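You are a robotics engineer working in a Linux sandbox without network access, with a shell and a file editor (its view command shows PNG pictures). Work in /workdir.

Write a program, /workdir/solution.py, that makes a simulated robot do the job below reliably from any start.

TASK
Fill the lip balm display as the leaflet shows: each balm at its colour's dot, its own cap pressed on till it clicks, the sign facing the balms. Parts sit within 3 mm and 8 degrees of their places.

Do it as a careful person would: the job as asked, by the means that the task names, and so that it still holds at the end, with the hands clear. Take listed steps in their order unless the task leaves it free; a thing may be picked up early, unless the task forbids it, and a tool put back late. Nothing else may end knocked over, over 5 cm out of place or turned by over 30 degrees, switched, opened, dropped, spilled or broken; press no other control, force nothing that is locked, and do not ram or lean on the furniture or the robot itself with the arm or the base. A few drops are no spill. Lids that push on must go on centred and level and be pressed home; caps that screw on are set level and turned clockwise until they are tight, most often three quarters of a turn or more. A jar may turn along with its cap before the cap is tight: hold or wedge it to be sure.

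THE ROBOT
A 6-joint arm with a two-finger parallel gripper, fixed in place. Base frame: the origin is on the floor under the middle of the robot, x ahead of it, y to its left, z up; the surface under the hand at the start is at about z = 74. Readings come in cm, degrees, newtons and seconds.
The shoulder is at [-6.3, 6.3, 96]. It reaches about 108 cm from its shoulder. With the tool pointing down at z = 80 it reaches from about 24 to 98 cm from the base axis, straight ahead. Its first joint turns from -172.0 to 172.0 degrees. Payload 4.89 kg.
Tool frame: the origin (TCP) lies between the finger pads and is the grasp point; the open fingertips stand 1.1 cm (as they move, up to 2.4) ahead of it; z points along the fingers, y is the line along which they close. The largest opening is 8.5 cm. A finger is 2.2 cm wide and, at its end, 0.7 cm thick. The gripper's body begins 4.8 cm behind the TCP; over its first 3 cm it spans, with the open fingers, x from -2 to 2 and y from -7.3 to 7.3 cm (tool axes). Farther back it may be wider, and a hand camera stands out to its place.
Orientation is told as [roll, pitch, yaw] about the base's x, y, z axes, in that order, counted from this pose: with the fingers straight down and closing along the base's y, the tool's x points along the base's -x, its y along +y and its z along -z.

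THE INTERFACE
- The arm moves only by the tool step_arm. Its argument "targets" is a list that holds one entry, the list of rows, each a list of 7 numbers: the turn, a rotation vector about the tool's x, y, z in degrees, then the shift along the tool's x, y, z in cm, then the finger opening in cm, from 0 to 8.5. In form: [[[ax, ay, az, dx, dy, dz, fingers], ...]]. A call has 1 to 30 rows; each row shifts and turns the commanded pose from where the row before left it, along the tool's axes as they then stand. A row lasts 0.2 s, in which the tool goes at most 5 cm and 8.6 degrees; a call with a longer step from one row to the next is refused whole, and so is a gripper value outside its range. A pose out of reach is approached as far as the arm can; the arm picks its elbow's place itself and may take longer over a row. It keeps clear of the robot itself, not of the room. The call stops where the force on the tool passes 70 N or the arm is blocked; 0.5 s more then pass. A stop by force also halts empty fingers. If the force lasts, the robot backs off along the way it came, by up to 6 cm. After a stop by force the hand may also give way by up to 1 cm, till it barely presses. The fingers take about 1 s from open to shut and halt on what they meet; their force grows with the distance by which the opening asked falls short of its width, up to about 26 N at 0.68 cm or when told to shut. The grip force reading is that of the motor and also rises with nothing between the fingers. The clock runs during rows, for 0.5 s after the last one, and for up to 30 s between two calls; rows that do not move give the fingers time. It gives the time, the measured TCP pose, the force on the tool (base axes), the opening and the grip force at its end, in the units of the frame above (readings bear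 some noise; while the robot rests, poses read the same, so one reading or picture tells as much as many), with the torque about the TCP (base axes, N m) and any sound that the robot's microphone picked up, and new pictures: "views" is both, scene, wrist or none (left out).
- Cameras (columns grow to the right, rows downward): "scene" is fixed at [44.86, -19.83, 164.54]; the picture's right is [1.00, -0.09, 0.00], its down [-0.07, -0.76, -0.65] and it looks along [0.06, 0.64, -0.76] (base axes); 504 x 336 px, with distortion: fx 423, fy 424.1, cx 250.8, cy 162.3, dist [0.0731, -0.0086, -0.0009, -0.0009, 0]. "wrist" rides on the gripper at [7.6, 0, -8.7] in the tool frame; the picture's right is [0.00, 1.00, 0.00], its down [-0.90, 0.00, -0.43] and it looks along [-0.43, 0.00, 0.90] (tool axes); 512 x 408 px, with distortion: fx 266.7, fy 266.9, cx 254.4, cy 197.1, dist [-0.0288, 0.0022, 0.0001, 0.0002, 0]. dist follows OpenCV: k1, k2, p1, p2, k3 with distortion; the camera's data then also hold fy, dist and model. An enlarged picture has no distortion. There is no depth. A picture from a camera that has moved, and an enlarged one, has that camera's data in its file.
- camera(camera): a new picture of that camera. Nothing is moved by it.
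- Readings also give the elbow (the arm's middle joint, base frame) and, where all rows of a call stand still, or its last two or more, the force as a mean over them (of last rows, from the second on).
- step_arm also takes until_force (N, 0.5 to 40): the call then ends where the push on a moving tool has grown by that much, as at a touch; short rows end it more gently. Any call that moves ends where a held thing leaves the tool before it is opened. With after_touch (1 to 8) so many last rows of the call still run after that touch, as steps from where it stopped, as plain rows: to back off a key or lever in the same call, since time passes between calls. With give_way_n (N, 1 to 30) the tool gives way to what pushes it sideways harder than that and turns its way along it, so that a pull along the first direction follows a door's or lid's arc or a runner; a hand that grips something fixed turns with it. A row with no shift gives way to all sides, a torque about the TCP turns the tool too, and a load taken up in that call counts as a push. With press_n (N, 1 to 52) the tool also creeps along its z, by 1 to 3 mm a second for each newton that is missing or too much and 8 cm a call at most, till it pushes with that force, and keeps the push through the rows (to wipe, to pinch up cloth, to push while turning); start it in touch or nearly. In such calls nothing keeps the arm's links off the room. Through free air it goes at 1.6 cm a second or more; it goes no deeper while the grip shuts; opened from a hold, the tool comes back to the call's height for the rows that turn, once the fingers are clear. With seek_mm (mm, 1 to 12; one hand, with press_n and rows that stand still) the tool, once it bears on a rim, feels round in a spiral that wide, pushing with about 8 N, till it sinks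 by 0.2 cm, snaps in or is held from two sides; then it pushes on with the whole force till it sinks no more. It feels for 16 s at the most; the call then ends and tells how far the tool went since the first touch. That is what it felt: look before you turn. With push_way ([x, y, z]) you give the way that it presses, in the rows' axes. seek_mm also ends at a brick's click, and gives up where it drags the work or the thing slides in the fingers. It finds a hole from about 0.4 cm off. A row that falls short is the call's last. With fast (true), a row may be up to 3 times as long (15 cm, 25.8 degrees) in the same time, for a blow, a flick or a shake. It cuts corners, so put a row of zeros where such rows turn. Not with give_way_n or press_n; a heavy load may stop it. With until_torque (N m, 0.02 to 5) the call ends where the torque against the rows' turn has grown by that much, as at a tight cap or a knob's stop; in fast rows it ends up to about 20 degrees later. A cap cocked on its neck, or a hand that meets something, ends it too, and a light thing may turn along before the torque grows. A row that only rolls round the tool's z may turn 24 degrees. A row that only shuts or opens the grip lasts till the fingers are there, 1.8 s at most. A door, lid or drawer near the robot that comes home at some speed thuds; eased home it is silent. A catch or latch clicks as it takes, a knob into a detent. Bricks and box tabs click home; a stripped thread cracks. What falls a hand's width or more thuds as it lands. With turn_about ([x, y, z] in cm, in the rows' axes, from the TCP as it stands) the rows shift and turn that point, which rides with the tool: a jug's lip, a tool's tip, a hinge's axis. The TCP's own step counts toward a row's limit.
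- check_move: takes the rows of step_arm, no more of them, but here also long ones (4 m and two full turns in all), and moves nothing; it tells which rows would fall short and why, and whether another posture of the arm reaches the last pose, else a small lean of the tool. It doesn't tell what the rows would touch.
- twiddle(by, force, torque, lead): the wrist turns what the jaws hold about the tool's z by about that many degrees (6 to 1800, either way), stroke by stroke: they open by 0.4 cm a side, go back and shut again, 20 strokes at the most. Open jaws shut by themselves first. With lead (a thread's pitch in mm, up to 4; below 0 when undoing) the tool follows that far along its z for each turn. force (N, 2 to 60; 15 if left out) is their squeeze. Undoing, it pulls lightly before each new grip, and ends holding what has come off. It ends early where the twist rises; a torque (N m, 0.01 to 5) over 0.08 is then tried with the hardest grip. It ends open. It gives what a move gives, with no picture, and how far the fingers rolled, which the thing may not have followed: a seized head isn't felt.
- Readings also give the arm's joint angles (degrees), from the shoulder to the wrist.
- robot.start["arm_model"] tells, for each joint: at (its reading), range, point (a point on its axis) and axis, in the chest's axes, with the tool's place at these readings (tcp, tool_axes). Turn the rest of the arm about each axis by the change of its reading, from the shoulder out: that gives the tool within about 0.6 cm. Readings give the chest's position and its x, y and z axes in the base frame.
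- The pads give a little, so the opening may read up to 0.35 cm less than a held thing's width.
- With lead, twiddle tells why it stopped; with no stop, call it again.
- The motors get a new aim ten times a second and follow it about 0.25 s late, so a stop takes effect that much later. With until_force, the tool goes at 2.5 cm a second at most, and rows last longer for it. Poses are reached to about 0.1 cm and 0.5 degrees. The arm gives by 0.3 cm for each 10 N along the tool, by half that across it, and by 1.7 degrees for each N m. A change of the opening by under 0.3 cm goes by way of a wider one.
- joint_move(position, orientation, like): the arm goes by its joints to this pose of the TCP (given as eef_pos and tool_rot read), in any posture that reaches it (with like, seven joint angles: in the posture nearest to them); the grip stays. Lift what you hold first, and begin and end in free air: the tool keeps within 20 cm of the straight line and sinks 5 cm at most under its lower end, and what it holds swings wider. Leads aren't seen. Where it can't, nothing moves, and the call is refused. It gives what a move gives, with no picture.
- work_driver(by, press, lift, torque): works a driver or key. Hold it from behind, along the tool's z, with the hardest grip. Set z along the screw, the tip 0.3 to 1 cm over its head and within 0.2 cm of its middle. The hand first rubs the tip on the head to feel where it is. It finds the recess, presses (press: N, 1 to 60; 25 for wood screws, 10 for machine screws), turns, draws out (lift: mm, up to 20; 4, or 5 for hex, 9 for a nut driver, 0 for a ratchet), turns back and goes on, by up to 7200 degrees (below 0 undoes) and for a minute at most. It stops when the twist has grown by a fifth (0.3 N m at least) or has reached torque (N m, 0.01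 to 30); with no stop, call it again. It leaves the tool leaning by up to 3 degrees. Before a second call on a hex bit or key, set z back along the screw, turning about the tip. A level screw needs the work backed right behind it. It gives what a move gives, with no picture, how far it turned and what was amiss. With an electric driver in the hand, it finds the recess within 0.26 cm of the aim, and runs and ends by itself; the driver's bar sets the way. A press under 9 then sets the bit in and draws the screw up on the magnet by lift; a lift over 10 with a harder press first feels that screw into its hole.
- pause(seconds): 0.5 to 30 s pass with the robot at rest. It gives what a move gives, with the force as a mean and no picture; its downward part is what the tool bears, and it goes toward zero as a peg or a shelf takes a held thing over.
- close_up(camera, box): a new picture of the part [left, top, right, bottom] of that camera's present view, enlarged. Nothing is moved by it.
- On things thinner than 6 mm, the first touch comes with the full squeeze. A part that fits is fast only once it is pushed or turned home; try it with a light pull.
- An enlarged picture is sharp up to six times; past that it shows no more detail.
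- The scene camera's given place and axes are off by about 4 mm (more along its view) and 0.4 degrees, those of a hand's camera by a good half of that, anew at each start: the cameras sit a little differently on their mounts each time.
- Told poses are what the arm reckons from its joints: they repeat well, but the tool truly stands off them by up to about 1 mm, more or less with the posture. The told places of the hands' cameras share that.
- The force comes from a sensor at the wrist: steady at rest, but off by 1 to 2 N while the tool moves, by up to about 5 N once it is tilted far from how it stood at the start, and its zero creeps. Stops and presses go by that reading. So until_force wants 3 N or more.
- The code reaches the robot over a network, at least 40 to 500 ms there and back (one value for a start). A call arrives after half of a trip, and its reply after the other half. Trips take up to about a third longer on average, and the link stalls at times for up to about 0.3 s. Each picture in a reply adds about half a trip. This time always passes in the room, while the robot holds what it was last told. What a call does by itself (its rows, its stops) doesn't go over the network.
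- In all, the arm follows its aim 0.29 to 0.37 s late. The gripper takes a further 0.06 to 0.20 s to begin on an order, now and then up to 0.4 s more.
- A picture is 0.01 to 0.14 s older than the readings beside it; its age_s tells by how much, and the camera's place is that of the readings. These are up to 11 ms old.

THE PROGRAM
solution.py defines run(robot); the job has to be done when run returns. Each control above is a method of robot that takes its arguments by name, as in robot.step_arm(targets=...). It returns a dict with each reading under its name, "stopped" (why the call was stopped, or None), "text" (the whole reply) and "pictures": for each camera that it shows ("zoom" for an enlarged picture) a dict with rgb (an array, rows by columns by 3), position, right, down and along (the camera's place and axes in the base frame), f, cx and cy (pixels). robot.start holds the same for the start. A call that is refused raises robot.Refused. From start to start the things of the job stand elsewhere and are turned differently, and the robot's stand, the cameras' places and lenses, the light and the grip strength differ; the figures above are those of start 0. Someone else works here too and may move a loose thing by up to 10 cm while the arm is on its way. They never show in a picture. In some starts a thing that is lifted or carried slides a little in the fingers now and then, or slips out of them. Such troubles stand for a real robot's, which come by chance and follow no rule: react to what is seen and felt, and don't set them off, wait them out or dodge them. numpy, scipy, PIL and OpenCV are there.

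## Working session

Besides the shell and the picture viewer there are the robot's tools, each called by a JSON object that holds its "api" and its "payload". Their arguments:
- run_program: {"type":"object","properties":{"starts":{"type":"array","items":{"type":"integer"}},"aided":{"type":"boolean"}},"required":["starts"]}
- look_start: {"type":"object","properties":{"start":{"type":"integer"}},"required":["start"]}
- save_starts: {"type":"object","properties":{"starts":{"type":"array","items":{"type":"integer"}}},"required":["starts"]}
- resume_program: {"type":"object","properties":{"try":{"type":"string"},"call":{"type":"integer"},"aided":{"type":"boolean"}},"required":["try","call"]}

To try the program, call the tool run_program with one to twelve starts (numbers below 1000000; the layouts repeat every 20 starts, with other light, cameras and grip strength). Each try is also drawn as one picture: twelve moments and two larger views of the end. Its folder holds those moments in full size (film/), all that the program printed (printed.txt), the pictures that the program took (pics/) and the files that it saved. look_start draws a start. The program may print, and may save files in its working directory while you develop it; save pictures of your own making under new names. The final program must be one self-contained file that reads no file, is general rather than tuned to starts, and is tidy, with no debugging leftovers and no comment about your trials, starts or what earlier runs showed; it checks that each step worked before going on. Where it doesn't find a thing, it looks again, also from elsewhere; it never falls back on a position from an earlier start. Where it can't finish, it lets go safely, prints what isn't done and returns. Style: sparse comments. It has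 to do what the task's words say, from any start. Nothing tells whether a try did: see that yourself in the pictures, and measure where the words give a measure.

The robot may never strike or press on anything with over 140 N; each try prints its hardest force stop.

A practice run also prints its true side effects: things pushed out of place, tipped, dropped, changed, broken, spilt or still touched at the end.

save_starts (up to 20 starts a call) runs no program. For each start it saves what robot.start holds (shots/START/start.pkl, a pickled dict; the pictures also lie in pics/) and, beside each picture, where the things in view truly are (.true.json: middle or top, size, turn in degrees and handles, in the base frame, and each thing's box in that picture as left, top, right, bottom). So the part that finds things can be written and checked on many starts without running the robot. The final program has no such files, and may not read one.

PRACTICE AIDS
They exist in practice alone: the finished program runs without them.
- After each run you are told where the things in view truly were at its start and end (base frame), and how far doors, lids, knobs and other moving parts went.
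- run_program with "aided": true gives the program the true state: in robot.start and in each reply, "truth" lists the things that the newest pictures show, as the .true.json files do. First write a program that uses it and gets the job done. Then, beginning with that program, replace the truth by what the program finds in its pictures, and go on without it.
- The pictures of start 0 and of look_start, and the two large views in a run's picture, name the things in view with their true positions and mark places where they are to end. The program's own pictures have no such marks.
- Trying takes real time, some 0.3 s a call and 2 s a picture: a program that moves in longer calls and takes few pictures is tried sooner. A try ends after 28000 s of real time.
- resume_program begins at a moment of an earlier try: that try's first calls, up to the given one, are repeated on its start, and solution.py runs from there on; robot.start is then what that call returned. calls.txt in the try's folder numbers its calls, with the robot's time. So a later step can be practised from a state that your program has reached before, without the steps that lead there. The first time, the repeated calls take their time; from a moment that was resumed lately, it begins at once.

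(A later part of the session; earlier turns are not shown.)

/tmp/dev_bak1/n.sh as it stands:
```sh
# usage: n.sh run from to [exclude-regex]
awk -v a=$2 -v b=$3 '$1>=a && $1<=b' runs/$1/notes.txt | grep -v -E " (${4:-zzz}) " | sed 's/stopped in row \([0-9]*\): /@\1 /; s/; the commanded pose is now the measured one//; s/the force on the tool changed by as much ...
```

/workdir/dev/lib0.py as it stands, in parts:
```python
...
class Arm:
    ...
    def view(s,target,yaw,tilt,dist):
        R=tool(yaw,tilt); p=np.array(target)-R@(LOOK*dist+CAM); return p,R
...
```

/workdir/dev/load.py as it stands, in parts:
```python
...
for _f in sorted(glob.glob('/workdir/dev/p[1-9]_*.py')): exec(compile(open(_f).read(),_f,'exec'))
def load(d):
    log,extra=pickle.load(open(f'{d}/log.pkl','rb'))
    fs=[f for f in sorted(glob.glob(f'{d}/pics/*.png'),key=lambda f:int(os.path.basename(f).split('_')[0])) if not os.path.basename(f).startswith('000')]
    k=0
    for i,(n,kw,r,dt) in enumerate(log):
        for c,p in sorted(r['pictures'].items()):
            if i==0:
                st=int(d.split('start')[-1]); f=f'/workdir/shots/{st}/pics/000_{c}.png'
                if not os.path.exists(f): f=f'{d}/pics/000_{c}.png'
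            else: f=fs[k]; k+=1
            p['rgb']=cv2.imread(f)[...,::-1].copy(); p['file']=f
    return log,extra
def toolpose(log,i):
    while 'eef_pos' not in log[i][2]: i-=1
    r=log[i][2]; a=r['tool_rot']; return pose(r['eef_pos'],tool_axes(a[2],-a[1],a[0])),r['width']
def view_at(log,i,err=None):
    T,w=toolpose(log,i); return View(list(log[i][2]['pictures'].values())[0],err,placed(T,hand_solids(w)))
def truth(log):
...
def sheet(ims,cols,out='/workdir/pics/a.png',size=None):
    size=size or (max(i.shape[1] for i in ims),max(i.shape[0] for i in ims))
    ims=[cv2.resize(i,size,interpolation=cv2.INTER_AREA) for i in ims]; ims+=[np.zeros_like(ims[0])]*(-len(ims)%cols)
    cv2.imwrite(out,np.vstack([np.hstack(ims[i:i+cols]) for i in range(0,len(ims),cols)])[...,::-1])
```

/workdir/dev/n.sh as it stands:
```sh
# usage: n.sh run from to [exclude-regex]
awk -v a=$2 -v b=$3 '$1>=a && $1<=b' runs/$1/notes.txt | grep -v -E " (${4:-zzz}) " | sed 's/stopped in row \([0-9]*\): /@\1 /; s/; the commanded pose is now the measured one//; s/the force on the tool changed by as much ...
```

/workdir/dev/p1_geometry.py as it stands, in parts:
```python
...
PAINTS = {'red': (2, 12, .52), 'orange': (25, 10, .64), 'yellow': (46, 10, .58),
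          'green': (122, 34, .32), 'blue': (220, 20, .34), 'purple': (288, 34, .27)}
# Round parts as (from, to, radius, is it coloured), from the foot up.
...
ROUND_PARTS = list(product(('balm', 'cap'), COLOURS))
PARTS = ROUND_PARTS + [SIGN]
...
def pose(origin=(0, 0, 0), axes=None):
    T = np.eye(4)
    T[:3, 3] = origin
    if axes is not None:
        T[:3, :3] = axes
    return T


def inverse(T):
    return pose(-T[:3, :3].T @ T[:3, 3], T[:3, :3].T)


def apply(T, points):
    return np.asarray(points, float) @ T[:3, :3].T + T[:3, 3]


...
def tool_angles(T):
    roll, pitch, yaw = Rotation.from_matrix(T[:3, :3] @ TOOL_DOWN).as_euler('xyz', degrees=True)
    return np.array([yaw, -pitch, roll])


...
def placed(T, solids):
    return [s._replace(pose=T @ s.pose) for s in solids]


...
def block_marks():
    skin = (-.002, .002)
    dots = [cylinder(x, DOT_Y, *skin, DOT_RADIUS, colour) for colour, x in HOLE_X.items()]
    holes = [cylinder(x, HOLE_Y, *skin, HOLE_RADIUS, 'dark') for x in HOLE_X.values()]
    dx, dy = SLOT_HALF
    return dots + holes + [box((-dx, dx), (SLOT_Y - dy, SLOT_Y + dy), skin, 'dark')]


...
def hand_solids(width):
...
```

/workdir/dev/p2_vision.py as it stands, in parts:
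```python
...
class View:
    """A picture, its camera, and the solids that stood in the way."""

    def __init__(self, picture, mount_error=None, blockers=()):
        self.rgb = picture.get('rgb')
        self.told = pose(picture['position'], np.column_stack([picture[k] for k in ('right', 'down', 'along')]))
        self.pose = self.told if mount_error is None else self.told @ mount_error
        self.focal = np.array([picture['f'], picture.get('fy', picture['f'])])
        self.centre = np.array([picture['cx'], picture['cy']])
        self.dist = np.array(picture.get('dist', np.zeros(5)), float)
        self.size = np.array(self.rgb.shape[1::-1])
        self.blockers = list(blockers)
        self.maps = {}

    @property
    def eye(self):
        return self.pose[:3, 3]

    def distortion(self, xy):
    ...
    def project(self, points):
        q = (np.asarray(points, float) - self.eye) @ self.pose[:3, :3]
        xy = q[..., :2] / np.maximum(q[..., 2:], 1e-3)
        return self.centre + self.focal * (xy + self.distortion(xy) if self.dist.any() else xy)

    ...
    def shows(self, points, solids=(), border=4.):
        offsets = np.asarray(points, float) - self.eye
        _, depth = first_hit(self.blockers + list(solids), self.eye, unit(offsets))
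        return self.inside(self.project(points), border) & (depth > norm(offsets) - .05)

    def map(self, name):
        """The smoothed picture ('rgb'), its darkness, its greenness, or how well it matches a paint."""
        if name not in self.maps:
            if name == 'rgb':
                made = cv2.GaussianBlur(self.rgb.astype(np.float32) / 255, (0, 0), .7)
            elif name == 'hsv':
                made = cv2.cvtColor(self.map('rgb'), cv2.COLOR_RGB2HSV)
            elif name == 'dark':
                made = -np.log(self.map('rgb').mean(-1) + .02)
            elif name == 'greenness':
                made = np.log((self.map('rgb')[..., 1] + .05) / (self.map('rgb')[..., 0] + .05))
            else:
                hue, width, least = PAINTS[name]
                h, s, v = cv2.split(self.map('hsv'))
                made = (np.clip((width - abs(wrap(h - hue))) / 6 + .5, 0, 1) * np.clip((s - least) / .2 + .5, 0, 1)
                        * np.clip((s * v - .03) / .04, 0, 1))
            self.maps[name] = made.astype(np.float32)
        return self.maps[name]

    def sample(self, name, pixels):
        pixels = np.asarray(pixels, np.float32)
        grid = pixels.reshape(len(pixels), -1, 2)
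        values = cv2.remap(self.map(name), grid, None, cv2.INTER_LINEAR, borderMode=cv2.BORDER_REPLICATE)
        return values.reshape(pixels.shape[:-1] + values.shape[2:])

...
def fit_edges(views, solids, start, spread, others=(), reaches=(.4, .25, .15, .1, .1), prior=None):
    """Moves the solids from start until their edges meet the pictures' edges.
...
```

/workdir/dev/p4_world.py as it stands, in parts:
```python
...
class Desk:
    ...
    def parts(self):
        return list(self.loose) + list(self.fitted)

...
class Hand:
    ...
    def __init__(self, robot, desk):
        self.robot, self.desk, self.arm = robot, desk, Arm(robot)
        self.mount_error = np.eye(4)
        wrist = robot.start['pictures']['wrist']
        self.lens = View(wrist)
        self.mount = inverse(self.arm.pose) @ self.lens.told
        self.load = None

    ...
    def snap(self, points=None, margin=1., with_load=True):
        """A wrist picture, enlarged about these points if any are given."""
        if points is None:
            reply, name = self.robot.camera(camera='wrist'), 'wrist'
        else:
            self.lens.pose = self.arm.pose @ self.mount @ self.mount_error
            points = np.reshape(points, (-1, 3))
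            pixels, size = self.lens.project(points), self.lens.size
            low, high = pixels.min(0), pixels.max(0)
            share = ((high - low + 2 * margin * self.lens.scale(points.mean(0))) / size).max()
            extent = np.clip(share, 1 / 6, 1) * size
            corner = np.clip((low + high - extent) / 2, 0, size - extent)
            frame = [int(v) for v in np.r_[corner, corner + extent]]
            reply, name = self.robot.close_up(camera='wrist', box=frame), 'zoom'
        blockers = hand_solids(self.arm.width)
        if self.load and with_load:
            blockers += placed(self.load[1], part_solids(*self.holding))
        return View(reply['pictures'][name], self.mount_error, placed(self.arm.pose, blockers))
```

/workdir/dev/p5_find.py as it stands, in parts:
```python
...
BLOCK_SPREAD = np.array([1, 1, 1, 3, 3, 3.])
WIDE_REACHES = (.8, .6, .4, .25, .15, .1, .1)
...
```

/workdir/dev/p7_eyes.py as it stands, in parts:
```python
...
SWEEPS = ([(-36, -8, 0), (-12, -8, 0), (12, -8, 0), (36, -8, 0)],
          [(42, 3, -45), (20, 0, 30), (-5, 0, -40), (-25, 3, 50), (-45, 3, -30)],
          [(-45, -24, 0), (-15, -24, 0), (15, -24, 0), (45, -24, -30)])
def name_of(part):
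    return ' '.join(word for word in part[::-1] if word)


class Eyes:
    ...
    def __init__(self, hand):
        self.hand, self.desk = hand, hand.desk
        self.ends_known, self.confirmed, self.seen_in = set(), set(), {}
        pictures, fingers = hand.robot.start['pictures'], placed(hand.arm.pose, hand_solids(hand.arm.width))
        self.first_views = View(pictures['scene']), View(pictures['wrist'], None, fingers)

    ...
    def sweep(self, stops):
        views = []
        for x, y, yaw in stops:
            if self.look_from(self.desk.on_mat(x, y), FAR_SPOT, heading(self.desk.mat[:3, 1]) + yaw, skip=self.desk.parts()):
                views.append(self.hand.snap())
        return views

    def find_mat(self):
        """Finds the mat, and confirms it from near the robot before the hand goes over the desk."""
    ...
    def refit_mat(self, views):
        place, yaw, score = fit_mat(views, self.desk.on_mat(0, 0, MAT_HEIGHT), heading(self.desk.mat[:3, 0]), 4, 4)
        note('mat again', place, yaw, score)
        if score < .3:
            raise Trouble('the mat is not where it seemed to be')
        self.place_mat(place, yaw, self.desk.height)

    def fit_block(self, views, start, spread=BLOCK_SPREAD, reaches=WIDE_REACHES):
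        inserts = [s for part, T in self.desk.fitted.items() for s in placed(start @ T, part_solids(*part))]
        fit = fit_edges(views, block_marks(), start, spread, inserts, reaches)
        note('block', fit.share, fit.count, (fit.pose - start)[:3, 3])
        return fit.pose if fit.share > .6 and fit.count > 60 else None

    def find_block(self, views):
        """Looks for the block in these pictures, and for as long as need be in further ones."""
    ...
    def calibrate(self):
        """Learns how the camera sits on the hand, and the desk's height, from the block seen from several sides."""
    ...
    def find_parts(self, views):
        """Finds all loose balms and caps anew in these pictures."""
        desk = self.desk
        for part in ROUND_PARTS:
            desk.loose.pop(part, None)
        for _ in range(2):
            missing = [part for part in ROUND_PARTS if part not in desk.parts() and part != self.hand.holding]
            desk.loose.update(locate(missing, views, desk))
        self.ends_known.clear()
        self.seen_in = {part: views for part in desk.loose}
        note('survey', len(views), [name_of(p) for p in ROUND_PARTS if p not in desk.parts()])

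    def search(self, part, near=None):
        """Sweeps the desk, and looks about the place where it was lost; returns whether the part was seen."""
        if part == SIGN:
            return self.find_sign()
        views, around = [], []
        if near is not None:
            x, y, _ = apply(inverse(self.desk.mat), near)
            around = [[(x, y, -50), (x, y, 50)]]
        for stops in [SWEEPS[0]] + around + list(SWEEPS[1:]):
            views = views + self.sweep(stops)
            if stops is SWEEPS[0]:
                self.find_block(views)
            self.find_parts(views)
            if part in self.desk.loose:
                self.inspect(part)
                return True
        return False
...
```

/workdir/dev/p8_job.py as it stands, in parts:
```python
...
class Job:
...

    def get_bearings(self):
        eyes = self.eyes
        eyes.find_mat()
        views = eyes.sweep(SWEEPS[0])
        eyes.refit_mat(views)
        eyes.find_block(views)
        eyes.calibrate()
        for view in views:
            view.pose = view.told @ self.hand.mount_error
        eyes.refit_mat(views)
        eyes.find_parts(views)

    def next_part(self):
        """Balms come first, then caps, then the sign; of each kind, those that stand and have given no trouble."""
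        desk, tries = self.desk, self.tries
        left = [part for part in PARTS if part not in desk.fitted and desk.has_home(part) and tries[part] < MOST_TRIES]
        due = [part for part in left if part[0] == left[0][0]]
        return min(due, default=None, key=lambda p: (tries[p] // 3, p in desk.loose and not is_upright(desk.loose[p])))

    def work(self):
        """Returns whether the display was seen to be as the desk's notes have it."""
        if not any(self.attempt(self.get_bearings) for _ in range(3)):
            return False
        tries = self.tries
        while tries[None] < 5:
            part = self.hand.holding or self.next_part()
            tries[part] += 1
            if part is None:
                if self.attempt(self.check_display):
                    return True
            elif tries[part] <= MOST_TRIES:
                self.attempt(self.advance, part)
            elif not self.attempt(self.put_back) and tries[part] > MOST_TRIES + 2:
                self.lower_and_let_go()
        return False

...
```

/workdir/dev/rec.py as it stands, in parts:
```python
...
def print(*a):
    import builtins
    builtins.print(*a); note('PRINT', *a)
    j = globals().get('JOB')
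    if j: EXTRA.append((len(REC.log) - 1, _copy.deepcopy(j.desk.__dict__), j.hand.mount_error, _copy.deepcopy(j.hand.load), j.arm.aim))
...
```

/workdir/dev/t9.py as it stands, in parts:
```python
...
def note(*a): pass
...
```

```bash
cd /workdir && python3 - <<'E'
def sub(f,a,b,n=1):
    s=open('dev/'+f).read(); assert s.count(a)==1,(f,a,s.count(a)); open('dev/'+f,'w').write(s.replace(a,b))
sub('p1_geometry.py',"'purple': (288, 34, .27)}","'purple': (290, 38, .27)}\nDESK_TINT = np.array([1.08, 1., .89])")
sub('p2_vision.py','''    def __init__(self, picture, mount_error=None, blockers=()):
        self.rgb = picture.get('rgb')
        self.told = pose(picture['position'], np.column_stack([picture[k] for k in ('right', 'down', 'along')]))
        self.pose = self.told if mount_error is None else self.told @ mount_error
''','''    def __init__(self, picture, blockers=()):
        self.rgb = picture['rgb']
        self.told = pose(picture['position'], np.column_stack([picture[k] for k in ('right', 'down', 'along')]))
''')
sub('p2_vision.py','''        self.blockers = list(blockers)
        self.maps = {}
''','''        self.blockers = list(blockers)
        self.pose, self.gains, self.maps = self.told, 1., {}

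    def corrected(self, mount_error, gains):
        self.pose, self.gains, self.maps = self.told @ mount_error, gains, {}
        return self
''')
sub('p2_vision.py','cv2.GaussianBlur(self.rgb.astype(np.float32) / 255, (0, 0), .7)','cv2.GaussianBlur(np.float32(self.rgb * self.gains / 255), (0, 0), .7)')
sub('p4_world.py','''        self.mount_error = np.eye(4)
        wrist = robot.start['pictures']['wrist']
        self.lens = View(wrist)
''','''        self.mount_error, self.gains = np.eye(4), np.ones(3)
        self.lens = View(robot.start['pictures']['wrist'])
''')
sub('p4_world.py',"return View(reply['pictures'][name], self.mount_error, placed(self.arm.pose, blockers))","return View(reply['pictures'][name], placed(self.arm.pose, blockers)).corrected(self.mount_error, self.gains)")
sub('p7_eyes.py',"View(pictures['wrist'], None, fingers)","View(pictures['wrist'], fingers)")
sub('p7_eyes.py','''    def fit_block(self''','''    def balance_colours(self, views):
        points = apply(self.desk.mat, [(x, y, 0) for x in range(-45, 46, 3) for y in (-14, -20, -26, -30)])
        seen = [view.sample('rgb', view.project(points))[view.shows(points)] / view.gains for view in views]
        tint = np.median(np.vstack(seen), 0)
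        self.hand.gains = np.clip(DESK_TINT * tint[1] / tint, .8, 1.2)
        note('gains', self.hand.gains)

    def fit_block(self''')
sub('p7_eyes.py','''        """Finds all loose balms and caps anew in these pictures."""
        desk = self.desk
        for part in ROUND_PARTS:
            desk.loose.pop(part, None)
''','''        """Finds all loose balms and caps anew; those that the pictures do not show keep their last place."""
        desk = self.desk
        before = {part: desk.loose.pop(part) for part in ROUND_PARTS if part in desk.loose}
''')
sub('p7_eyes.py','''        note('survey', len(views), [name_of(p) for p in ROUND_PARTS if p not in desk.parts()])
''','''        note('survey', len(views), [name_of(p) for p in ROUND_PARTS if p not in desk.parts()])
        desk.loose = {**before, **desk.loose}

    def survey(self):
        """Finds the mat, the block and the parts, and learns the camera's errors on the way."""
        self.find_mat()
        views = self.sweep(SWEEPS[0])
        self.refit_mat(views)
        self.balance_colours(views)
        self.find_block(views)
        self.calibrate()
        views = [view.corrected(self.hand.mount_error, self.hand.gains) for view in views]
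        self.refit_mat(views)
        for stops in ((),) + SWEEPS[1:]:
            if len(self.desk.parts()) < len(PARTS):
                views = views + self.sweep(stops)
                self.find_parts(views)
''')
s=open('dev/p8_job.py').read()
a=s.index('    def get_bearings('); b=s.index('    def next_part(')
open('dev/p8_job.py','w').write((s[:a]+s[b:]).replace('self.get_bearings','self.eyes.survey'))
sub('load.py',"return View(list(log[i][2]['pictures'].values())[0],err,placed(T,hand_solids(w)))","return View(list(log[i][2]['pictures'].values())[0],placed(T,hand_solids(w))).corrected(np.eye(4) if err is None else err,1.)")
E
sh dev/build.sh && python3 dev/inject.py 24:side 33:carry 40:hover 44:carry 46:hover 47:sign 53:sign 55:carry && python3 -c "
import ast;ast.parse(open('/workdir/solution.py').read())"; python3 dev/t9.py 0 | cut -c1-200
```

```text
0 0 rb:-45>45(6s),-0>-0(5s) oc:45>-45(6s),-0>-0(4s)  s:-0>-0(10s) views 2 10.4s
0 1 rb:15>15(4s),-45>45(6s),-0>-0(5s) oc:-35>45(6s),-0>-0(4s)  s:-0>-0(10s) views 2 10.1s
```

{"api": "run_program", "payload": {"starts": [24,33,40,44,46,47,53,55], "aided": true}}

```text
start 24: the program ran to its end; ended at 960 s after 474 calls; force stops 0; side effects: none; picture: runs/013_start24/film.png
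truly, at the start (base frame, cm): marble display block middle [49.5, 39.3, 76.1], turned -45.0 degrees; red lip balm middle [18.3, 67.5, 77.2], turned -150.0 degrees; orange lip balm middle [22.0, 58.6, 77.8], turned -18.0 degrees; yellow lip balm middle [39.3, 60.2, 77.8], turned -112.0 degrees; green lip balm middle [27.6, 47.0, 77.2], turned 78.0 degrees; blue lip balm middle [34.3, 58.8, 77.8], turned -45.0 degrees; purple lip balm middle [25.5, 56.2, 77.8], turned -24.0 degrees; header sign middle [71.4, 23.8, 79.6], turned -45.0 degrees; red balm cap middle [53.8, 23.3, 75.6], turned -119.0 degrees; orange balm cap middle [69.8, 10.1, 75.6], turned -144.0 degrees; yellow balm cap middle [57.6, 11.8, 75.0], turned -103.0 degrees; green balm cap middle [75.6, 11.0, 75.6], turned -54.0 degrees; blue balm cap middle [39.3, 26.2, 75.0], turned 156.0 degrees; purple balm cap middle [66.6, 13.9, 75.6], turned 10.0 degrees; lip balm kit board middle [49.9, 39.7, 75.8], turned -45.0 degrees; lip balm leaflet middle [56.5, 53.7, 89.0], turned -45.0 degrees
truly, at the end (base frame, cm): marble display block middle [49.4, 39.1, 76.1], turned -46.0 degrees; red lip balm middle [42.0, 45.7, 79.0], turned -148.0 degrees; orange lip balm middle [44.7, 42.9, 79.0], turned -12.0 degrees; yellow lip balm middle [47.4, 39.9, 79.0], turned -82.0 degrees; green lip balm middle [50.3, 37.1, 79.0], turned 101.0 degrees; blue lip balm middle [53.0, 34.2, 79.0], turned -11.0 degrees; purple lip balm middle [55.8, 31.2, 79.0], turned 12.0 degrees; header sign middle [51.5, 41.2, 80.8], turned -46.0 degrees; red balm cap middle [42.0, 45.7, 81.7], turned -135.0 degrees; orange balm cap middle [44.7, 42.9, 81.7], turned -176.0 degrees; yellow balm cap middle [47.4, 39.9, 81.7], turned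 -103.0 degrees; green balm cap middle [50.3, 37.1, 81.7], turned -71.0 degrees; blue balm cap middle [53.0, 34.2, 81.7], turned 67.0 degrees; purple balm cap middle [55.8, 31.2, 81.7], turned 8.0 degrees; lip balm leaflet middle [56.5, 53.7, 89.0], turned -45.0 degrees; lip balm kit board middle [49.9, 39.6, 75.8], turned -45.0 degrees
setback: the orange cap does not go home
setback: the orange cap does not go home
setback: the blue cap does not go home
setback: the blue cap does not go home
setback: the blue cap does not go home
setback: the blue cap does not go home
setback: the blue cap does not go home
the display is filled
WALL 1810 s, calls 475 (1733 s), pictures 111 (149 s)

start 33: the program ran to its end; ended at 598 s after 333 calls; force stops 0; side effects: none; picture: runs/013_start33/film.png
truly, at the start (base frame, cm): marble display block middle [42.6, 38.2, 76.1], turned -116.0 degrees; red lip balm middle [28.9, 71.2, 77.8], turned 76.0 degrees; orange lip balm middle [16.5, 61.0, 77.8], turned -92.0 degrees; yellow lip balm middle [35.0, 54.5, 77.8], turned -124.0 degrees; green lip balm middle [32.0, 48.6, 77.8], turned -120.0 degrees; blue lip balm middle [35.9, 65.1, 77.8], turned -51.0 degrees; purple lip balm middle [27.9, 57.3, 77.8], turned -45.0 degrees; header sign middle [71.4, 23.8, 79.6], turned -45.0 degrees; red balm cap middle [57.0, 20.2, 75.6], turned 94.0 degrees; orange balm cap middle [53.4, 4.9, 75.0], turned -87.0 degrees; yellow balm cap middle [47.5, 7.5, 75.0], turned 11.0 degrees; green balm cap middle [76.7, 6.9, 75.0], turned 75.0 degrees; blue balm cap middle [43.3, 22.7, 75.0], turned 20.0 degrees; purple balm cap middle [63.9, 13.3, 75.6], turned -79.0 degrees; lip balm kit board middle [49.9, 39.7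, 75.8], turned -45.0 degrees; lip balm leaflet middle [59.9, 49.7, 89.0], turned -45.0 degrees
truly, at the end (base frame, cm): marble display block middle [42.6, 38.2, 76.1], turned -116.0 degrees; red lip balm middle [46.3, 47.5, 79.0], turned 80.0 degrees; orange lip balm middle [44.5, 44.0, 79.0], turned -89.0 degrees; yellow lip balm middle [42.7, 40.3, 79.0], turned -121.0 degrees; green lip balm middle [40.9, 36.8, 79.0], turned -117.0 degrees; blue lip balm middle [39.1, 33.1, 79.0], turned -48.0 degrees; purple lip balm middle [37.3, 29.7, 79.0], turned -41.0 degrees; header sign middle [45.1, 36.9, 80.8], turned -116.0 degrees; red balm cap middle [46.3, 47.5, 81.7], turned 96.0 degrees; orange balm cap middle [44.5, 44.0, 81.7], turned -68.0 degrees; yellow balm cap middle [42.7, 40.3, 81.7], turned 14.0 degrees; green balm cap middle [40.9, 36.8, 81.7], turned 123.0 degrees; blue balm cap middle [39.1, 33.1, 81.7], turned 38.0 degrees; purple balm cap middle [37.3, 29.7, 81.7], turned -76.0 degrees; lip balm kit board middle [49.9, 39.7, 75.8], turned -45.0 degrees; lip balm leaflet middle [59.9, 49.7, 89.0], turned -45.0 degrees
the display is filled
WALL 1037 s, calls 334 (972 s), pictures 84 (109 s)

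start 40: the program ran to its end; ended at 1260 s after 655 calls; force stops 0; side effects: none; picture: runs/013_start40/film.png
truly, at the start (base frame, cm): marble display block middle [53.5, 41.8, 76.0], turned 58.0 degrees; red lip balm middle [29.5, 89.3, 74.8], turned -134.0 degrees; orange lip balm middle [25.2, 81.8, 77.2], turned 132.0 degrees; yellow lip balm middle [45.9, 72.1, 77.8], turned 127.0 degrees; green lip balm middle [37.2, 54.9, 77.2], turned 136.0 degrees; blue lip balm middle [39.8, 70.7, 77.8], turned -108.0 degrees; purple lip balm middle [26.6, 75.5, 77.8], turned 96.0 degrees; header sign middle [78.5, 37.9, 79.6], turned -45.0 degrees; red balm cap middle [66.5, 34.9, 75.6], turned -45.0 degrees; orange balm cap middle [71.5, 23.6, 74.9], turned 135.0 degrees; yellow balm cap middle [69.6, 29.9, 75.6], turned 152.0 degrees; green balm cap middle [89.8, 27.1, 75.0], turned -7.0 degrees; blue balm cap middle [59.2, 33.9, 75.0], turned -134.0 degrees; purple balm cap middle [76.6, 32.4, 75.6], turned -45.0 degrees
truly, at the end (base frame, cm): marble display block middle [53.4, 41.6, 76.0], turned 58.0 degrees; red lip balm middle [48.6, 32.7, 78.5], turned -112.0 degrees; orange lip balm middle [50.8, 36.1, 78.7], turned 129.0 degrees; yellow lip balm middle [52.9, 39.5, 78.9], turned 124.0 degrees; green lip balm middle [55.1, 42.8, 79.0], turned 135.0 degrees; blue lip balm middle [57.2, 46.1, 79.2], turned 150.0 degrees; purple lip balm middle [59.4, 49.6, 79.3], turned 90.0 degrees; header sign middle [50.8, 43.1, 80.7], turned 58.0 degrees; red balm cap middle [48.5, 32.6, 81.2], turned -3.0 degrees; orange balm cap middle [50.7, 36.0, 81.4], turned -168.0 degrees; yellow balm cap middle [52.9, 39.4, 81.6], turned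 12.0 degrees; green balm cap middle [55.0, 42.7, 81.7], turned 6.0 degrees; blue balm cap middle [57.1, 46.1, 81.9], turned -137.0 degrees; purple balm cap middle [59.3, 49.5, 82.0], turned -48.0 degrees; lip balm kit board middle [56.9, 53.8, 75.8], turned -45.0 degrees; lip balm leaflet middle [66.9, 63.8, 89.0], turned -45.0 degrees
setback: injected drop
setback: the blue balm does not go home
setback: the blue balm is not in its place
setback: injected drop
setback: injected drop
setback: injected drop
setback: injected drop
the display is filled
WALL 2031 s, calls 656 (1923 s), pictures 160 (222 s)

start 44: the program ran to its end; ended at 634 s after 340 calls; force stops 0; side effects: none; picture: runs/013_start44/film.png
truly, at the start (base frame, cm): marble display block middle [49.5, 39.3, 76.1], turned -45.0 degrees; red lip balm middle [18.3, 67.5, 77.2], turned -150.0 degrees; orange lip balm middle [22.0, 58.6, 77.8], turned -18.0 degrees; yellow lip balm middle [39.3, 60.2, 77.8], turned -112.0 degrees; green lip balm middle [27.6, 47.0, 77.2], turned 78.0 degrees; blue lip balm middle [34.3, 58.8, 77.8], turned -45.0 degrees; purple lip balm middle [25.5, 56.2, 77.8], turned -24.0 degrees; header sign middle [71.4, 23.8, 79.6], turned -45.0 degrees; red balm cap middle [53.8, 23.3, 75.6], turned -119.0 degrees; orange balm cap middle [69.8, 10.1, 75.6], turned -144.0 degrees; yellow balm cap middle [57.6, 11.8, 75.0], turned -103.0 degrees; green balm cap middle [75.6, 11.0, 75.6], turned -54.0 degrees; blue balm cap middle [39.3, 26.2, 75.0], turned 156.0 degrees; purple balm cap middle [66.6, 13.9, 75.6], turned 10.0 degrees; lip balm leaflet middle [56.5, 53.7, 89.0], turned -45.0 degrees; lip balm kit board middle [49.9, 39.7, 75.8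], turned -45.0 degrees
truly, at the end (base frame, cm): marble display block middle [49.5, 39.3, 76.1], turned -45.0 degrees; red lip balm middle [42.0, 45.8, 79.0], turned -150.0 degrees; orange lip balm middle [44.7, 42.9, 79.0], turned -19.0 degrees; yellow lip balm middle [47.5, 40.1, 79.0], turned -82.0 degrees; green lip balm middle [50.5, 37.3, 79.0], turned 107.0 degrees; blue lip balm middle [53.1, 34.5, 79.0], turned -15.0 degrees; purple lip balm middle [55.9, 31.7, 79.0], turned 6.0 degrees; header sign middle [51.5, 41.4, 80.8], turned -45.0 degrees; red balm cap middle [42.0, 45.8, 81.7], turned -134.0 degrees; orange balm cap middle [44.7, 42.9, 81.7], turned -160.0 degrees; yellow balm cap middle [47.5, 40.1, 81.7], turned -118.0 degrees; green balm cap middle [50.5, 37.3, 81.7], turned -71.0 degrees; blue balm cap middle [53.1, 34.5, 81.7], turned 127.0 degrees; purple balm cap middle [55.9, 31.7, 81.7], turned -5.0 degrees; lip balm leaflet middle [56.5, 53.7, 89.0], turned -45.0 degrees; lip balm kit board middle [49.9, 39.7, 75.8], turned -45.0 degrees
the display is filled
WALL 1069 s, calls 341 (1002 s), pictures 84 (121 s)

start 46: the program ran to its end; ended at 4481 s after 2255 calls; force stops 0; side effects: none; picture: runs/013_start46/film.png
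truly, at the start (base frame, cm): marble display block middle [39.8, 32.7, 75.5], turned 124.0 degrees; red lip balm middle [37.3, 66.3, 77.8], turned -12.0 degrees; orange lip balm middle [22.4, 66.3, 74.8], turned -135.0 degrees; yellow lip balm middle [45.0, 61.3, 77.8], turned 42.0 degrees; green lip balm middle [33.2, 53.2, 77.8], turned 110.0 degrees; blue lip balm middle [42.6, 65.1, 77.8], turned 171.0 degrees; purple lip balm middle [32.8, 63.5, 77.8], turned 159.0 degrees; header sign middle [78.5, 23.8, 79.6], turned -45.0 degrees; red balm cap middle [56.0, 14.7, 75.0], turned -24.0 degrees; orange balm cap middle [76.9, 12.6, 75.6], turned -45.0 degrees; yellow balm cap middle [70.4, 16.0, 75.6], turned 40.0 degrees; green balm cap middle [64.1, 11.8, 75.0], turned 29.0 degrees; blue balm cap middle [62.6, 24.1, 75.6], turned 61.0 degrees; purple balm cap middle [70.2, 10.1, 75.0], turned -145.0 degrees
truly, at the end (base frame, cm): marble display block middle [39.8, 32.7, 75.5], turned 124.0 degrees; red lip balm middle [46.1, 24.7, 78.4], turned -8.0 degrees; orange lip balm middle [23.1, 46.4, 74.8], turned -118.0 degrees; yellow lip balm middle [43.1, 29.3, 77.8], turned 39.0 degrees; green lip balm middle [42.4, 38.5, 74.8], turned -135.0 degrees; blue lip balm middle [37.1, 38.1, 78.4], turned 175.0 degrees; purple lip balm middle [34.9, 41.4, 78.4], turned 178.0 degrees; header sign middle [37.3, 31.1, 80.2], turned 124.0 degrees; red balm cap middle [56.1, 14.2, 75.0], turned -27.0 degrees; orange balm cap middle [76.9, 12.6, 75.6], turned -45.0 degrees; yellow balm cap middle [70.4, 16.0, 75.6], turned 40.0 degrees; green balm cap middle [64.1, 11.8, 75.0], turned 29.0 degrees; blue balm cap middle [36.5, 35.5, 77.9], turned 164.0 degrees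; purple balm cap middle [32.3, 53.9, 75.5], turned 1.0 degrees; lip balm kit board middle [56.9, 39.6, 75.8], turned -45.0 degrees; lip balm leaflet middle [66.9, 49.7, 89.0], turned -45.0 degrees
setback: injected drop
setback: the block is not to be seen
setback: the block is not to be seen
setback: injected drop
setback: the block is not to be seen
setback: the block is not to be seen
setback: stopped in row 17: the force on the tool changed by as much as was asked
setback: the orange balm does not go home
setback: the orange balm does not go home
setback: stopped in row 13: the held thing left the tool
setback: the block is not to be seen
setback: the block is not to be seen
setback: the block is not to be seen
setback: the block is not to be seen
setback: the block is not to be seen
setback: the block is not to be seen
setback: the block is not to be seen
setback: the block is not to be seen
setback: the block is not to be seen
setback: the block is not to be seen
setback: the block is not to be seen
setback: the block is not to be seen
setback: the block is not to be seen
setback: the block is not to be seen
setback: the block is not to be seen
setback: the block is not to be seen
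setback: the block is not to be seen
setback: the block is not to be seen
setback: the block is not to be seen
setback: the red cap will not line up
setback: the red cap will not line up
setback: the red cap will not line up
setback: the red cap will not line up
setback: the red cap will not line up
setback: the red cap will not line up
setback: the red cap will not line up
setback: the red cap will not line up
setback: the red cap will not line up
setback: the red cap will not line up
setback: injected drop
setback: the block is not to be seen
setback: the block is not to be seen
setback: injected drop
setback: the block is not to be seen
setback: the block is not to be seen
setback: the block is not to be seen
setback: the block is not to be seen
setback: the block is not to be seen
setback: the block is not to be seen
setback: the block is not to be seen
setback: the block is not to be seen
setback: the block is not to be seen
setback: the block is not to be seen
setback: the block is not to be seen
setback: the block is not to be seen
setback: the block is not to be seen
setback: the block is not to be seen
setback: the block is not to be seen
setback: the block is not to be seen
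not in place: orange balm, yellow balm, green balm, red cap, orange cap, yellow cap, green cap, blue cap, purple cap
the job is not done, or could not be checked
WALL 6575 s, calls 2256 (5718 s), pictures 1090 (1540 s)

start 47: the program ran to its end; ended at 864 s after 402 calls; force stops 0; side effects: none; picture: runs/013_start47/film.png
truly, at the start (base frame, cm): marble display block middle [58.4, 41.6, 76.1], turned 49.0 degrees; red lip balm middle [40.0, 74.3, 77.8], turned -45.0 degrees; orange lip balm middle [33.8, 60.1, 77.2], turned 159.0 degrees; yellow lip balm middle [54.3, 65.3, 77.8], turned -79.0 degrees; green lip balm middle [42.2, 53.4, 77.2], turned -73.0 degrees; blue lip balm middle [44.9, 69.4, 77.8], turned -45.0 degrees; purple lip balm middle [40.7, 60.0, 77.8], turned -164.0 degrees; header sign middle [82.0, 34.4, 79.6], turned -45.0 degrees; red balm cap middle [67.2, 31.8, 75.6], turned 42.0 degrees; orange balm cap middle [82.5, 25.5, 75.6], turned -153.0 degrees; yellow balm cap middle [69.5, 26.0, 74.9], turned 131.0 degrees; green balm cap middle [85.1, 12.2, 75.0], turned 121.0 degrees; blue balm cap middle [69.8, 38.4, 75.6], turned -2.0 degrees; purple balm cap middle [64.3, 22.5, 75.0], turned -164.0 degrees
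truly, at the end (base frame, cm): marble display block middle [58.4, 41.6, 76.1], turned 49.0 degrees; red lip balm middle [52.5, 33.5, 79.0], turned -147.0 degrees; orange lip balm middle [55.1, 36.5, 79.0], turned 164.0 degrees; yellow lip balm middle [57.8, 39.6, 79.0], turned -75.0 degrees; green lip balm middle [60.4, 42.5, 79.0], turned -69.0 degrees; blue lip balm middle [63.1, 45.6, 79.0], turned -42.0 degrees; purple lip balm middle [65.7, 48.6, 79.0], turned -160.0 degrees; header sign middle [56.0, 43.6, 80.8], turned 49.0 degrees; red balm cap middle [52.5, 33.5, 81.7], turned 47.0 degrees; orange balm cap middle [55.1, 36.5, 81.7], turned -149.0 degrees; yellow balm cap middle [57.8, 39.6, 81.7], turned -168.0 degrees; green balm cap middle [60.4, 42.5, 81.7], turned 124.0 degrees; blue balm cap middle [63.1, 45.6, 81.7], turned 2.0 degrees; purple balm cap middle [65.7, 48.6, 81.7], turned -160.0 degrees; lip balm leaflet middle [70.5, 60.3, 89.0], turned -45.0 degrees; lip balm kit board middle [60.5, 50.3, 75.8], turned -45.0 degrees
setback: stopped in row 9: the held thing left the tool
the display is filled
WALL 1409 s, calls 403 (1323 s), pictures 100 (168 s)

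start 53: the program ran to its end; ended at 654 s after 335 calls; force stops 0; side effects: none; picture: runs/013_start53/film.png
truly, at the start (base frame, cm): marble display block middle [42.6, 38.2, 76.1], turned -116.0 degrees; red lip balm middle [28.9, 71.2, 77.8], turned 76.0 degrees; orange lip balm middle [16.5, 61.0, 77.8], turned -92.0 degrees; yellow lip balm middle [35.0, 54.5, 77.8], turned -124.0 degrees; green lip balm middle [32.0, 48.6, 77.8], turned -120.0 degrees; blue lip balm middle [35.9, 65.1, 77.8], turned -51.0 degrees; purple lip balm middle [27.9, 57.3, 77.8], turned -45.0 degrees; header sign middle [71.4, 23.8, 79.6], turned -45.0 degrees; red balm cap middle [57.0, 20.2, 75.6], turned 94.0 degrees; orange balm cap middle [53.4, 4.9, 75.0], turned -87.0 degrees; yellow balm cap middle [47.5, 7.5, 75.0], turned 11.0 degrees; green balm cap middle [76.7, 6.9, 75.0], turned 75.0 degrees; blue balm cap middle [43.3, 22.7, 75.0], turned 20.0 degrees; purple balm cap middle [63.9, 13.3, 75.6], turned -79.0 degrees; lip balm leaflet middle [59.9, 49.7, 89.0], turned -45.0 degrees; lip balm kit board middle [49.9, 39.7, 75.8], turned -45.0 degrees
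truly, at the end (base frame, cm): marble display block middle [42.6, 38.2, 76.1], turned -116.0 degrees; red lip balm middle [46.2, 47.5, 79.0], turned 80.0 degrees; orange lip balm middle [44.5, 43.9, 79.0], turned -89.0 degrees; yellow lip balm middle [42.7, 40.3, 79.0], turned -121.0 degrees; green lip balm middle [40.9, 36.7, 79.0], turned -116.0 degrees; blue lip balm middle [39.1, 33.2, 79.0], turned -47.0 degrees; purple lip balm middle [37.4, 29.6, 79.0], turned -40.0 degrees; header sign middle [45.2, 36.9, 80.8], turned -116.0 degrees; red balm cap middle [46.2, 47.5, 81.7], turned 96.0 degrees; orange balm cap middle [44.5, 43.9, 81.7], turned -68.0 degrees; yellow balm cap middle [42.7, 40.3, 81.7], turned 14.0 degrees; green balm cap middle [40.9, 36.7, 81.7], turned 109.0 degrees; blue balm cap middle [39.1, 33.2, 81.7], turned 54.0 degrees; purple balm cap middle [37.4, 29.6, 81.7], turned -76.0 degrees; lip balm kit board middle [49.9, 39.7, 75.8], turned -45.0 degrees; lip balm leaflet middle [59.9, 49.7, 89.0], turned -45.0 degrees
the display is filled
WALL 1101 s, calls 336 (1031 s), pictures 86 (144 s)

start 55: the program ran to its end; ended at 641 s after 336 calls; force stops 0; side effects: none; picture: runs/013_start55/film.png
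truly, at the start (base frame, cm): marble display block middle [46.3, 51.7, 76.1], turned -29.0 degrees; red lip balm middle [30.0, 82.2, 77.8], turned 163.0 degrees; orange lip balm middle [11.5, 57.4, 77.2], turned -116.0 degrees; yellow lip balm middle [39.2, 68.0, 77.8], turned -45.0 degrees; green lip balm middle [27.7, 46.8, 77.2], turned -87.0 degrees; blue lip balm middle [39.2, 74.7, 77.8], turned 44.0 degrees; purple lip balm middle [25.7, 66.7, 77.8], turned -44.0 degrees; header sign middle [71.4, 37.9, 79.6], turned -45.0 degrees; red balm cap middle [61.0, 36.3, 75.6], turned 9.0 degrees; orange balm cap middle [53.1, 25.6, 75.0], turned -83.0 degrees; yellow balm cap middle [64.3, 34.2, 75.6], turned -117.0 degrees; green balm cap middle [83.8, 23.0, 75.0], turned 167.0 degrees; blue balm cap middle [55.9, 36.0, 75.6], turned 73.0 degrees; purple balm cap middle [66.2, 28.8, 75.6], turned -90.0 degrees; lip balm kit board middle [49.9, 53.8, 75.8], turned -45.0 degrees; lip balm leaflet middle [59.0, 65.1, 89.0], turned -45.0 degrees
truly, at the end (base frame, cm): marble display block middle [46.3, 51.7, 76.1], turned -29.0 degrees; red lip balm middle [37.2, 55.7, 79.0], turned 164.0 degrees; orange lip balm middle [40.6, 53.8, 79.0], turned -84.0 degrees; yellow lip balm middle [44.1, 51.9, 79.0], turned -87.0 degrees; green lip balm middle [47.6, 50.0, 79.0], turned -129.0 degrees; blue lip balm middle [51.1, 48.0, 79.0], turned 90.0 degrees; purple lip balm middle [54.6, 46.1, 79.0], turned 2.0 degrees; header sign middle [47.6, 54.1, 80.8], turned -29.0 degrees; red balm cap middle [37.2, 55.7, 81.7], turned 11.0 degrees; orange balm cap middle [40.6, 53.8, 81.7], turned -96.0 degrees; yellow balm cap middle [44.1, 51.9, 81.7], turned -130.0 degrees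; green balm cap middle [47.6, 50.0, 81.7], turned 168.0 degrees; blue balm cap middle [51.1, 48.0, 81.7], turned 59.0 degrees; purple balm cap middle [54.6, 46.1, 81.7], turned -107.0 degrees; lip balm leaflet middle [59.0, 65.1, 89.0], turned -45.0 degrees; lip balm kit board middle [49.8, 53.8, 75.8], turned -45.0 degrees
the display is filled
WALL 1107 s, calls 337 (1037 s), pictures 86 (131 s)
```

```bash
cd /workdir; sh dev/n.sh 013_start46 0 125 'load|ends|TRACE' | cut -c1-120 | awk '!/ block /|| NR<75' | head -100
```

```text
2 t3 mat [56.26 39.72] -44.81 0.99 0.39
10 t23 mat again [56.76 39.72] -45.31 1.07
10 t23 gains [0.97 1.00 1.08]
10 t23 block 1.00 1110 [-0.01 -0.01 0.03]
12 t30 block 1.00 442 [-0.03 0.53 0.09]
14 t34 block 1.00 460 [-0.12 0.20 0.06]
16 t37 block 0.99 458 [-0.10 -0.02 -0.14]
18 t41 block 0.98 460 [0.17 -0.05 0.05]
20 t44 block 0.98 414 [0.51 0.04 0.09]
22 t49 block 1.00 460 [0.09 0.09 0.16]
22 t49 calibrated 6 0.01 [0.02 0.16 0.49]
22 t49 height 74.00
22 t49 mat again [56.68 39.88] -44.89 1.19
22 t49 survey 4 ()
23 t62 grasp (balm red) [45.00 -0.00 0.00] 3.20
26 t67 examined (balm red) 5 False [37.20 66.30 77.83] [0.00 0.00 1.00]
29 t75 feel False [0.06 0.05 0.02] [0.00 0.00 -0.20]
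30 t77 gripped 1.56 [0.09 0.06 -0.12]
36 t87 block 0.96 250 [-0.10 -0.01 -0.05]
36 t87 line up 0.37 -0.04 -0.08 0.04
38 t91 feel False [0.05 0.10 0.02] [-0.20 -0.30 -0.40]
39 t96 feel False [0.05 0.07 -0.01] [0.20 -0.30 0.00]
40 t99 feel True [0.02 0.06 -0.66] [0.30 0.00 0.30]
40 t99 seated -0.04 [0.30 0.00 0.30] ()
44 t104 fitted (balm red) 0.75 [-0.07 -0.01 0.02] 0.54
45 t106 grasp (balm yellow) [60.00 7.00 0.00] 3.20
49 t113 examined (balm yellow) 5 False [44.96 61.36 77.86] [-0.00 -0.00 1.00]
52 t120 feel False [0.14 0.02 0.07] [-0.40 -0.40 0.20]
53 t122 gripped 1.60 [-0.28 -0.19 0.22]
59 t131 block 0.96 218 [0.08 0.02 0.03]
59 t131 line up 0.41 0.04 0.11 -0.09
60 t134 INJECT drop (balm yellow) [41.22 31.79 85.94]
62 t137 PRINT setback: injected drop
71 t152 block 0.49 1057 [0.11 -0.05 -0.00]
71 t152 block 0.49 1061 [0.07 0.07 -0.29]
71 t152 block 0.49 1065 [0.09 0.06 -0.29]
71 t152 block 0.49 1057 [0.04 0.09 -0.30]
71 t152 block 0.49 1054 [0.02 0.11 -0.30]
79 t170 block 0.49 2087 [0.10 -0.04 0.02]
79 t170 block 0.49 2099 [0.07 0.07 -0.27]
79 t170 block 0.50 2108 [0.10 0.05 -0.27]
79 t170 block 0.49 2099 [0.07 0.07 -0.27]
79 t170 block 0.50 2107 [0.10 0.05 -0.27]
89 t191 block 0.53 2520 [0.10 -0.06 0.06]
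89 t191 block 0.53 2542 [0.06 0.07 -0.23]
89 t191 block 0.53 2553 [0.07 0.05 -0.24]
89 t191 block 0.53 2538 [0.05 0.07 -0.23]
89 t191 block 0.53 2553 [0.07 0.05 -0.24]
97 t210 block 0.48 3281 [0.10 -0.06 0.02]
97 t210 block 0.48 3318 [0.10 0.08 -0.27]
97 t210 block 0.48 3334 [0.12 0.06 -0.28]
97 t210 block 0.48 3316 [0.10 0.08 -0.28]
97 t210 block 0.48 3334 [0.12 0.06 -0.28]
97 t210 PRINT setback: the block is not to be seen
106 t232 block 0.49 1059 [0.14 -0.04 0.00]
106 t232 block 0.46 1050 [0.00 0.03 -0.21]
106 t232 block 0.47 1055 [0.03 0.01 -0.22]
106 t232 block 0.49 1059 [0.08 0.09 -0.30]
106 t232 block 0.49 1053 [0.04 0.11 -0.30]
114 t250 block 0.49 2113 [0.11 -0.06 0.02]
114 t250 block 0.49 2084 [-0.00 0.02 -0.21]
114 t250 block 0.49 2114 [0.03 -0.00 -0.20]
114 t250 block 0.49 2083 [0.00 0.02 -0.20]
114 t250 block 0.49 2109 [0.02 0.00 -0.21]
124 t271 block 0.52 2549 [0.11 -0.07 0.04]
124 t271 block 0.52 2566 [0.07 0.04 -0.26]
124 t271 block 0.52 2582 [0.09 0.02 -0.26]
124 t271 block 0.52 2568 [0.07 0.04 -0.26]
124 t271 block 0.52 2582 [0.08 0.02 -0.26]
```

```bash
cd /workdir && cat > /tmp/t.py <<'E'
exec(open('/workdir/dev/load.py').read())
d='runs/013_start46'
log,ex=pickle.load(open(d+'/log.pkl','rb'))
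fs=[f for f in sorted(glob.glob(f'{d}/pics/*.png'),key=lambda f:int(os.path.basename(f).split('_')[0])) if not os.path.basename(f).startswith('000')]
idx=[i for i in range(1,len(log)) if log[i][2]['pictures']]; print(len(fs),len(idx))
F=dict(zip(idx,fs))
pick=[i for i in idx if i>62][1:3]+[i for i in idx if i>int(sys.argv[1])][:1]
ims=[cv2.imread(F[i])[...,::-1] for i in pick]
ims[0]=ims[0][60:264,128:384]; ims[1]=ims[1][20:224,200:456]
sheet(ims,3,size=(512,408))
for t in log[pick[0]][2]['truth']:
    if 'yellow lip' in t['name']: print(t['centre'],t['tilt'],apply(inverse(ex[0][1]['block']),t['centre']))
E
grep -n -m3 "will not line" runs/013_start46/notes.txt; N=$(grep -m1 "will not line" runs/013_start46/notes.txt | cut -d' ' -f1); python3 /tmp/t.py $((N+1)); sh dev/n.sh 013_start46 $N $((N+12)) TRACE | head -12; sh dev/n.sh 013_start40 0 700 'block|load|ends|TRACE' | grep -B9 -A12 "does not go home"
```

```text
679:1051 t2367 PRINT setback: the red cap will not line up
729:1104 t2409 PRINT setback: the red cap will not line up
779:1157 t2453 PRINT setback: the red cap will not line up
1090 1090
[43.0, 29.2, 77.8] 90 [-4.715585   -0.72875941  0.78228397]
1051 t2367 PRINT setback: the red cap will not line up
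1054 t2369 load 0.68 41 0.00 [-0.00 -0.02 0.01] [-0.01 0.09 -0.00]
1055 t2369 block 0.73 203 [-0.01 0.00 0.03]
1056 t2369 fitted (balm red) 0.79 [-0.02 0.00 0.01] 0.45
1056 t2369 line up 0.66 -0.29 0.56 -0.04
1058 t2372 load 0.68 40 0.00 [-0.00 0.04 -0.04] [-0.05 0.15 -0.00]
1059 t2372 block 0.73 206 [-0.01 0.00 -0.01]
1060 t2372 fitted (balm red) 0.77 [-0.02 0.00 0.01] 0.47
1060 t2372 line up 0.33 -0.24 0.62 -0.03
1062 t2376 load 0.69 39 0.00 [-0.00 -0.03 0.04] [0.01 0.10 0.00]
1063 t2376 block 0.72 207 [0.02 -0.03 0.03]
106 t211 line up 0.16 -0.09 -0.00 -0.07
107 t213 INJECT drop (balm blue) [56.73 45.07 85.50]
109 t217 PRINT setback: injected drop
113 t220 line up 2.60 0.06 -0.14 0.07
116 t222 line up 0.76 0.04 -0.11 -1.39
118 t225 feel False [0.14 0.03 0.41] [0.00 -0.30 0.30]
119 t227 feel True [0.11 0.03 -1.19] [0.40 -0.10 0.50]
120 t244 sought 1.55 None [-0.20 0.32 -0.00]
120 t244 seated 1.55 [1.25 0.12 7.53] ()
121 t247 PRINT setback: the blue balm does not go home
125 t250 line up 2.29 0.16 -0.04 -0.30
127 t253 feel False [0.11 -0.02 0.07] [-0.30 -0.50 -0.20]
128 t257 feel True [0.14 0.03 -0.73] [0.40 0.40 0.60]
129 t275 sought 1.04 None [-0.01 0.34 0.01]
130 t277 feel True [-0.08 0.13 -1.74] [-0.40 0.10 2.40]
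130 t277 seated 1.05 [-0.40 0.10 2.40] ()
134 t282 fitted (balm blue) 0.04 [0.00 -0.00 0.00] 0.48
136 t286 fitted (balm blue) 0.21 [0.00 -0.00 -0.01] 0.90
138 t289 fitted (balm blue) 0.21 [0.00 -0.01 -0.05] 2.06
140 t294 fitted (balm blue) 0.16 [0.00 -0.00 -0.01] 0.53
142 t299 fitted (balm blue) 0.21 [-0.02 -0.01 0.08] 4.10
142 t299 PRINT setback: the blue balm is not in its place
```

View /workdir/pics/a.png

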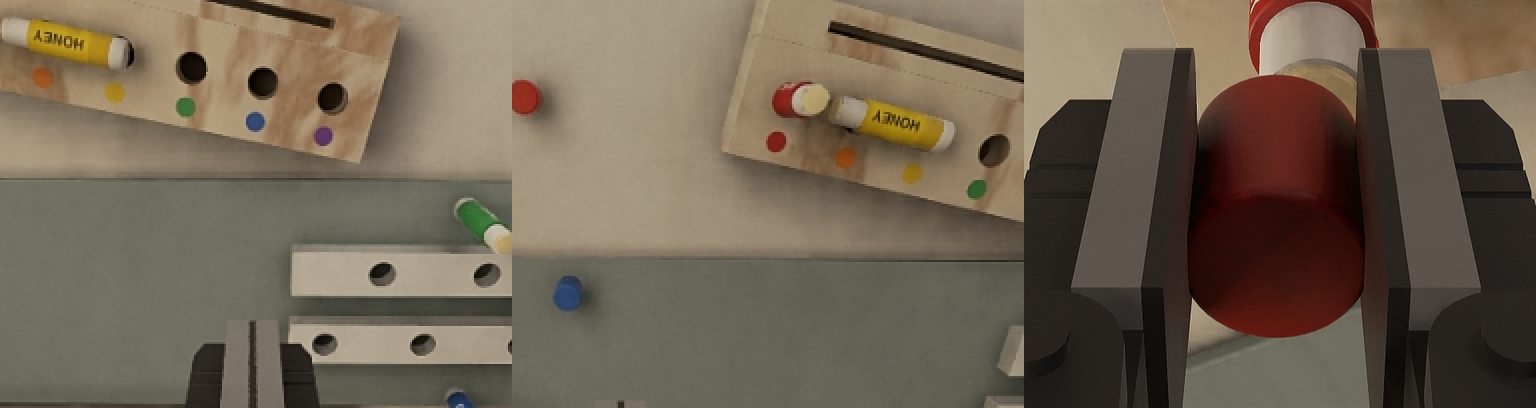

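```bash
cd /workdir && python3 - <<'E'
import re
s=open('dev/load.py').read()
s=s.replace("def load(d):","def load(d,last=10**9):").replace("    for i,(n,kw,r,dt) in enumerate(log):\n","    for i,(n,kw,r,dt) in enumerate(log[:last]):\n")
open('dev/load.py','w').write(s)
E
cat > /tmp/t.py <<'E'
exec(open('/workdir/dev/load.py').read())
np.set_printoptions(precision=2,suppress=True,linewidth=200)
log,ex=load('runs/013_start46',130); i,dd,err,ld,aim=ex[0]; B=dd['block']; print(err[:3,3],np.degrees(cv2.Rodrigues(err[:3,:3])[0].ravel()))
for idx in ([j for j in range(3,11) if log[j][2]['pictures']],[j for j in range(62,72) if log[j][2]['pictures']]):
  for E in (None,err):
    vs=[view_at(log,j,E) for j in idx]
    f=fit_edges(vs,block_marks(),B,BLOCK_SPREAD,[],WIDE_REACHES); print(idx,'all',round(f.share,2),f.count)
    for j,v in zip(idx,vs):
        f=fit_edges([v],block_marks(),B,BLOCK_SPREAD,[],WIDE_REACHES); print('    ',j,round(f.share,2),f.count,(f.pose-B)[:3,3],tool_angles(toolpose(log,j)[0]),[p.get('age_s') for p in log[j][2]['pictures'].values()])
E
python3 /tmp/t.py
```

```text
[0.02 0.16 0.49] [-0.01  0.12 -0.55]
[4, 6, 8, 10] all 1.0 1110
     4 1.0 211 [-0.15 -0.34  0.23] [45.  -0.  -0.1] [0.048]
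     6 1.0 460 [-0.23 -0.32  0.36] [45.  -0.  -0.1] [0.043]
     8 1.0 439 [-0.19 -0.33  0.38] [45.  -0.  -0.1] [0.042]
     10 0.0 0 [0. 0. 0.] [45.  -0.  -0.1] [0.051]
[4, 6, 8, 10] all 0.57 1110
     4 1.0 211 [ 0.32  0.1  -0.06] [45.  -0.  -0.1] [0.048]
     6 1.0 460 [ 0.09 -0.04 -0.  ] [45.  -0.  -0.1] [0.043]
     8 1.0 439 [-0.03 -0.23 -0.03] [45.  -0.  -0.1] [0.042]
     10 0.0 0 [0. 0. 0.] [45.  -0.  -0.1] [0.051]
[65, 67, 69, 71] all 0.88 1108
     65 1.0 213 [-0.16 -0.33  0.25] [45.2 -0.2 -0.1] [0.046]
     67 0.88 460 [-0.21 -0.3   0.36] [45.2 -0.1 -0.1] [0.022]
     69 0.84 436 [-0.19 -0.35  0.39] [45.2 -0.2 -0.1] [0.044]
     71 0.0 0 [0. 0. 0.] [45.2 -0.2 -0.1] [0.04]
[65, 67, 69, 71] all 0.49 1107
     65 1.0 213 [ 0.31  0.11 -0.05] [45.2 -0.2 -0.1] [0.046]
     67 0.88 460 [ 0.1  -0.04  0.  ] [45.2 -0.1 -0.1] [0.022]
     69 0.84 436 [-0.03 -0.25 -0.03] [45.2 -0.2 -0.1] [0.044]
     71 0.0 0 [0. 0. 0.] [45.2 -0.2 -0.1] [0.04]
```

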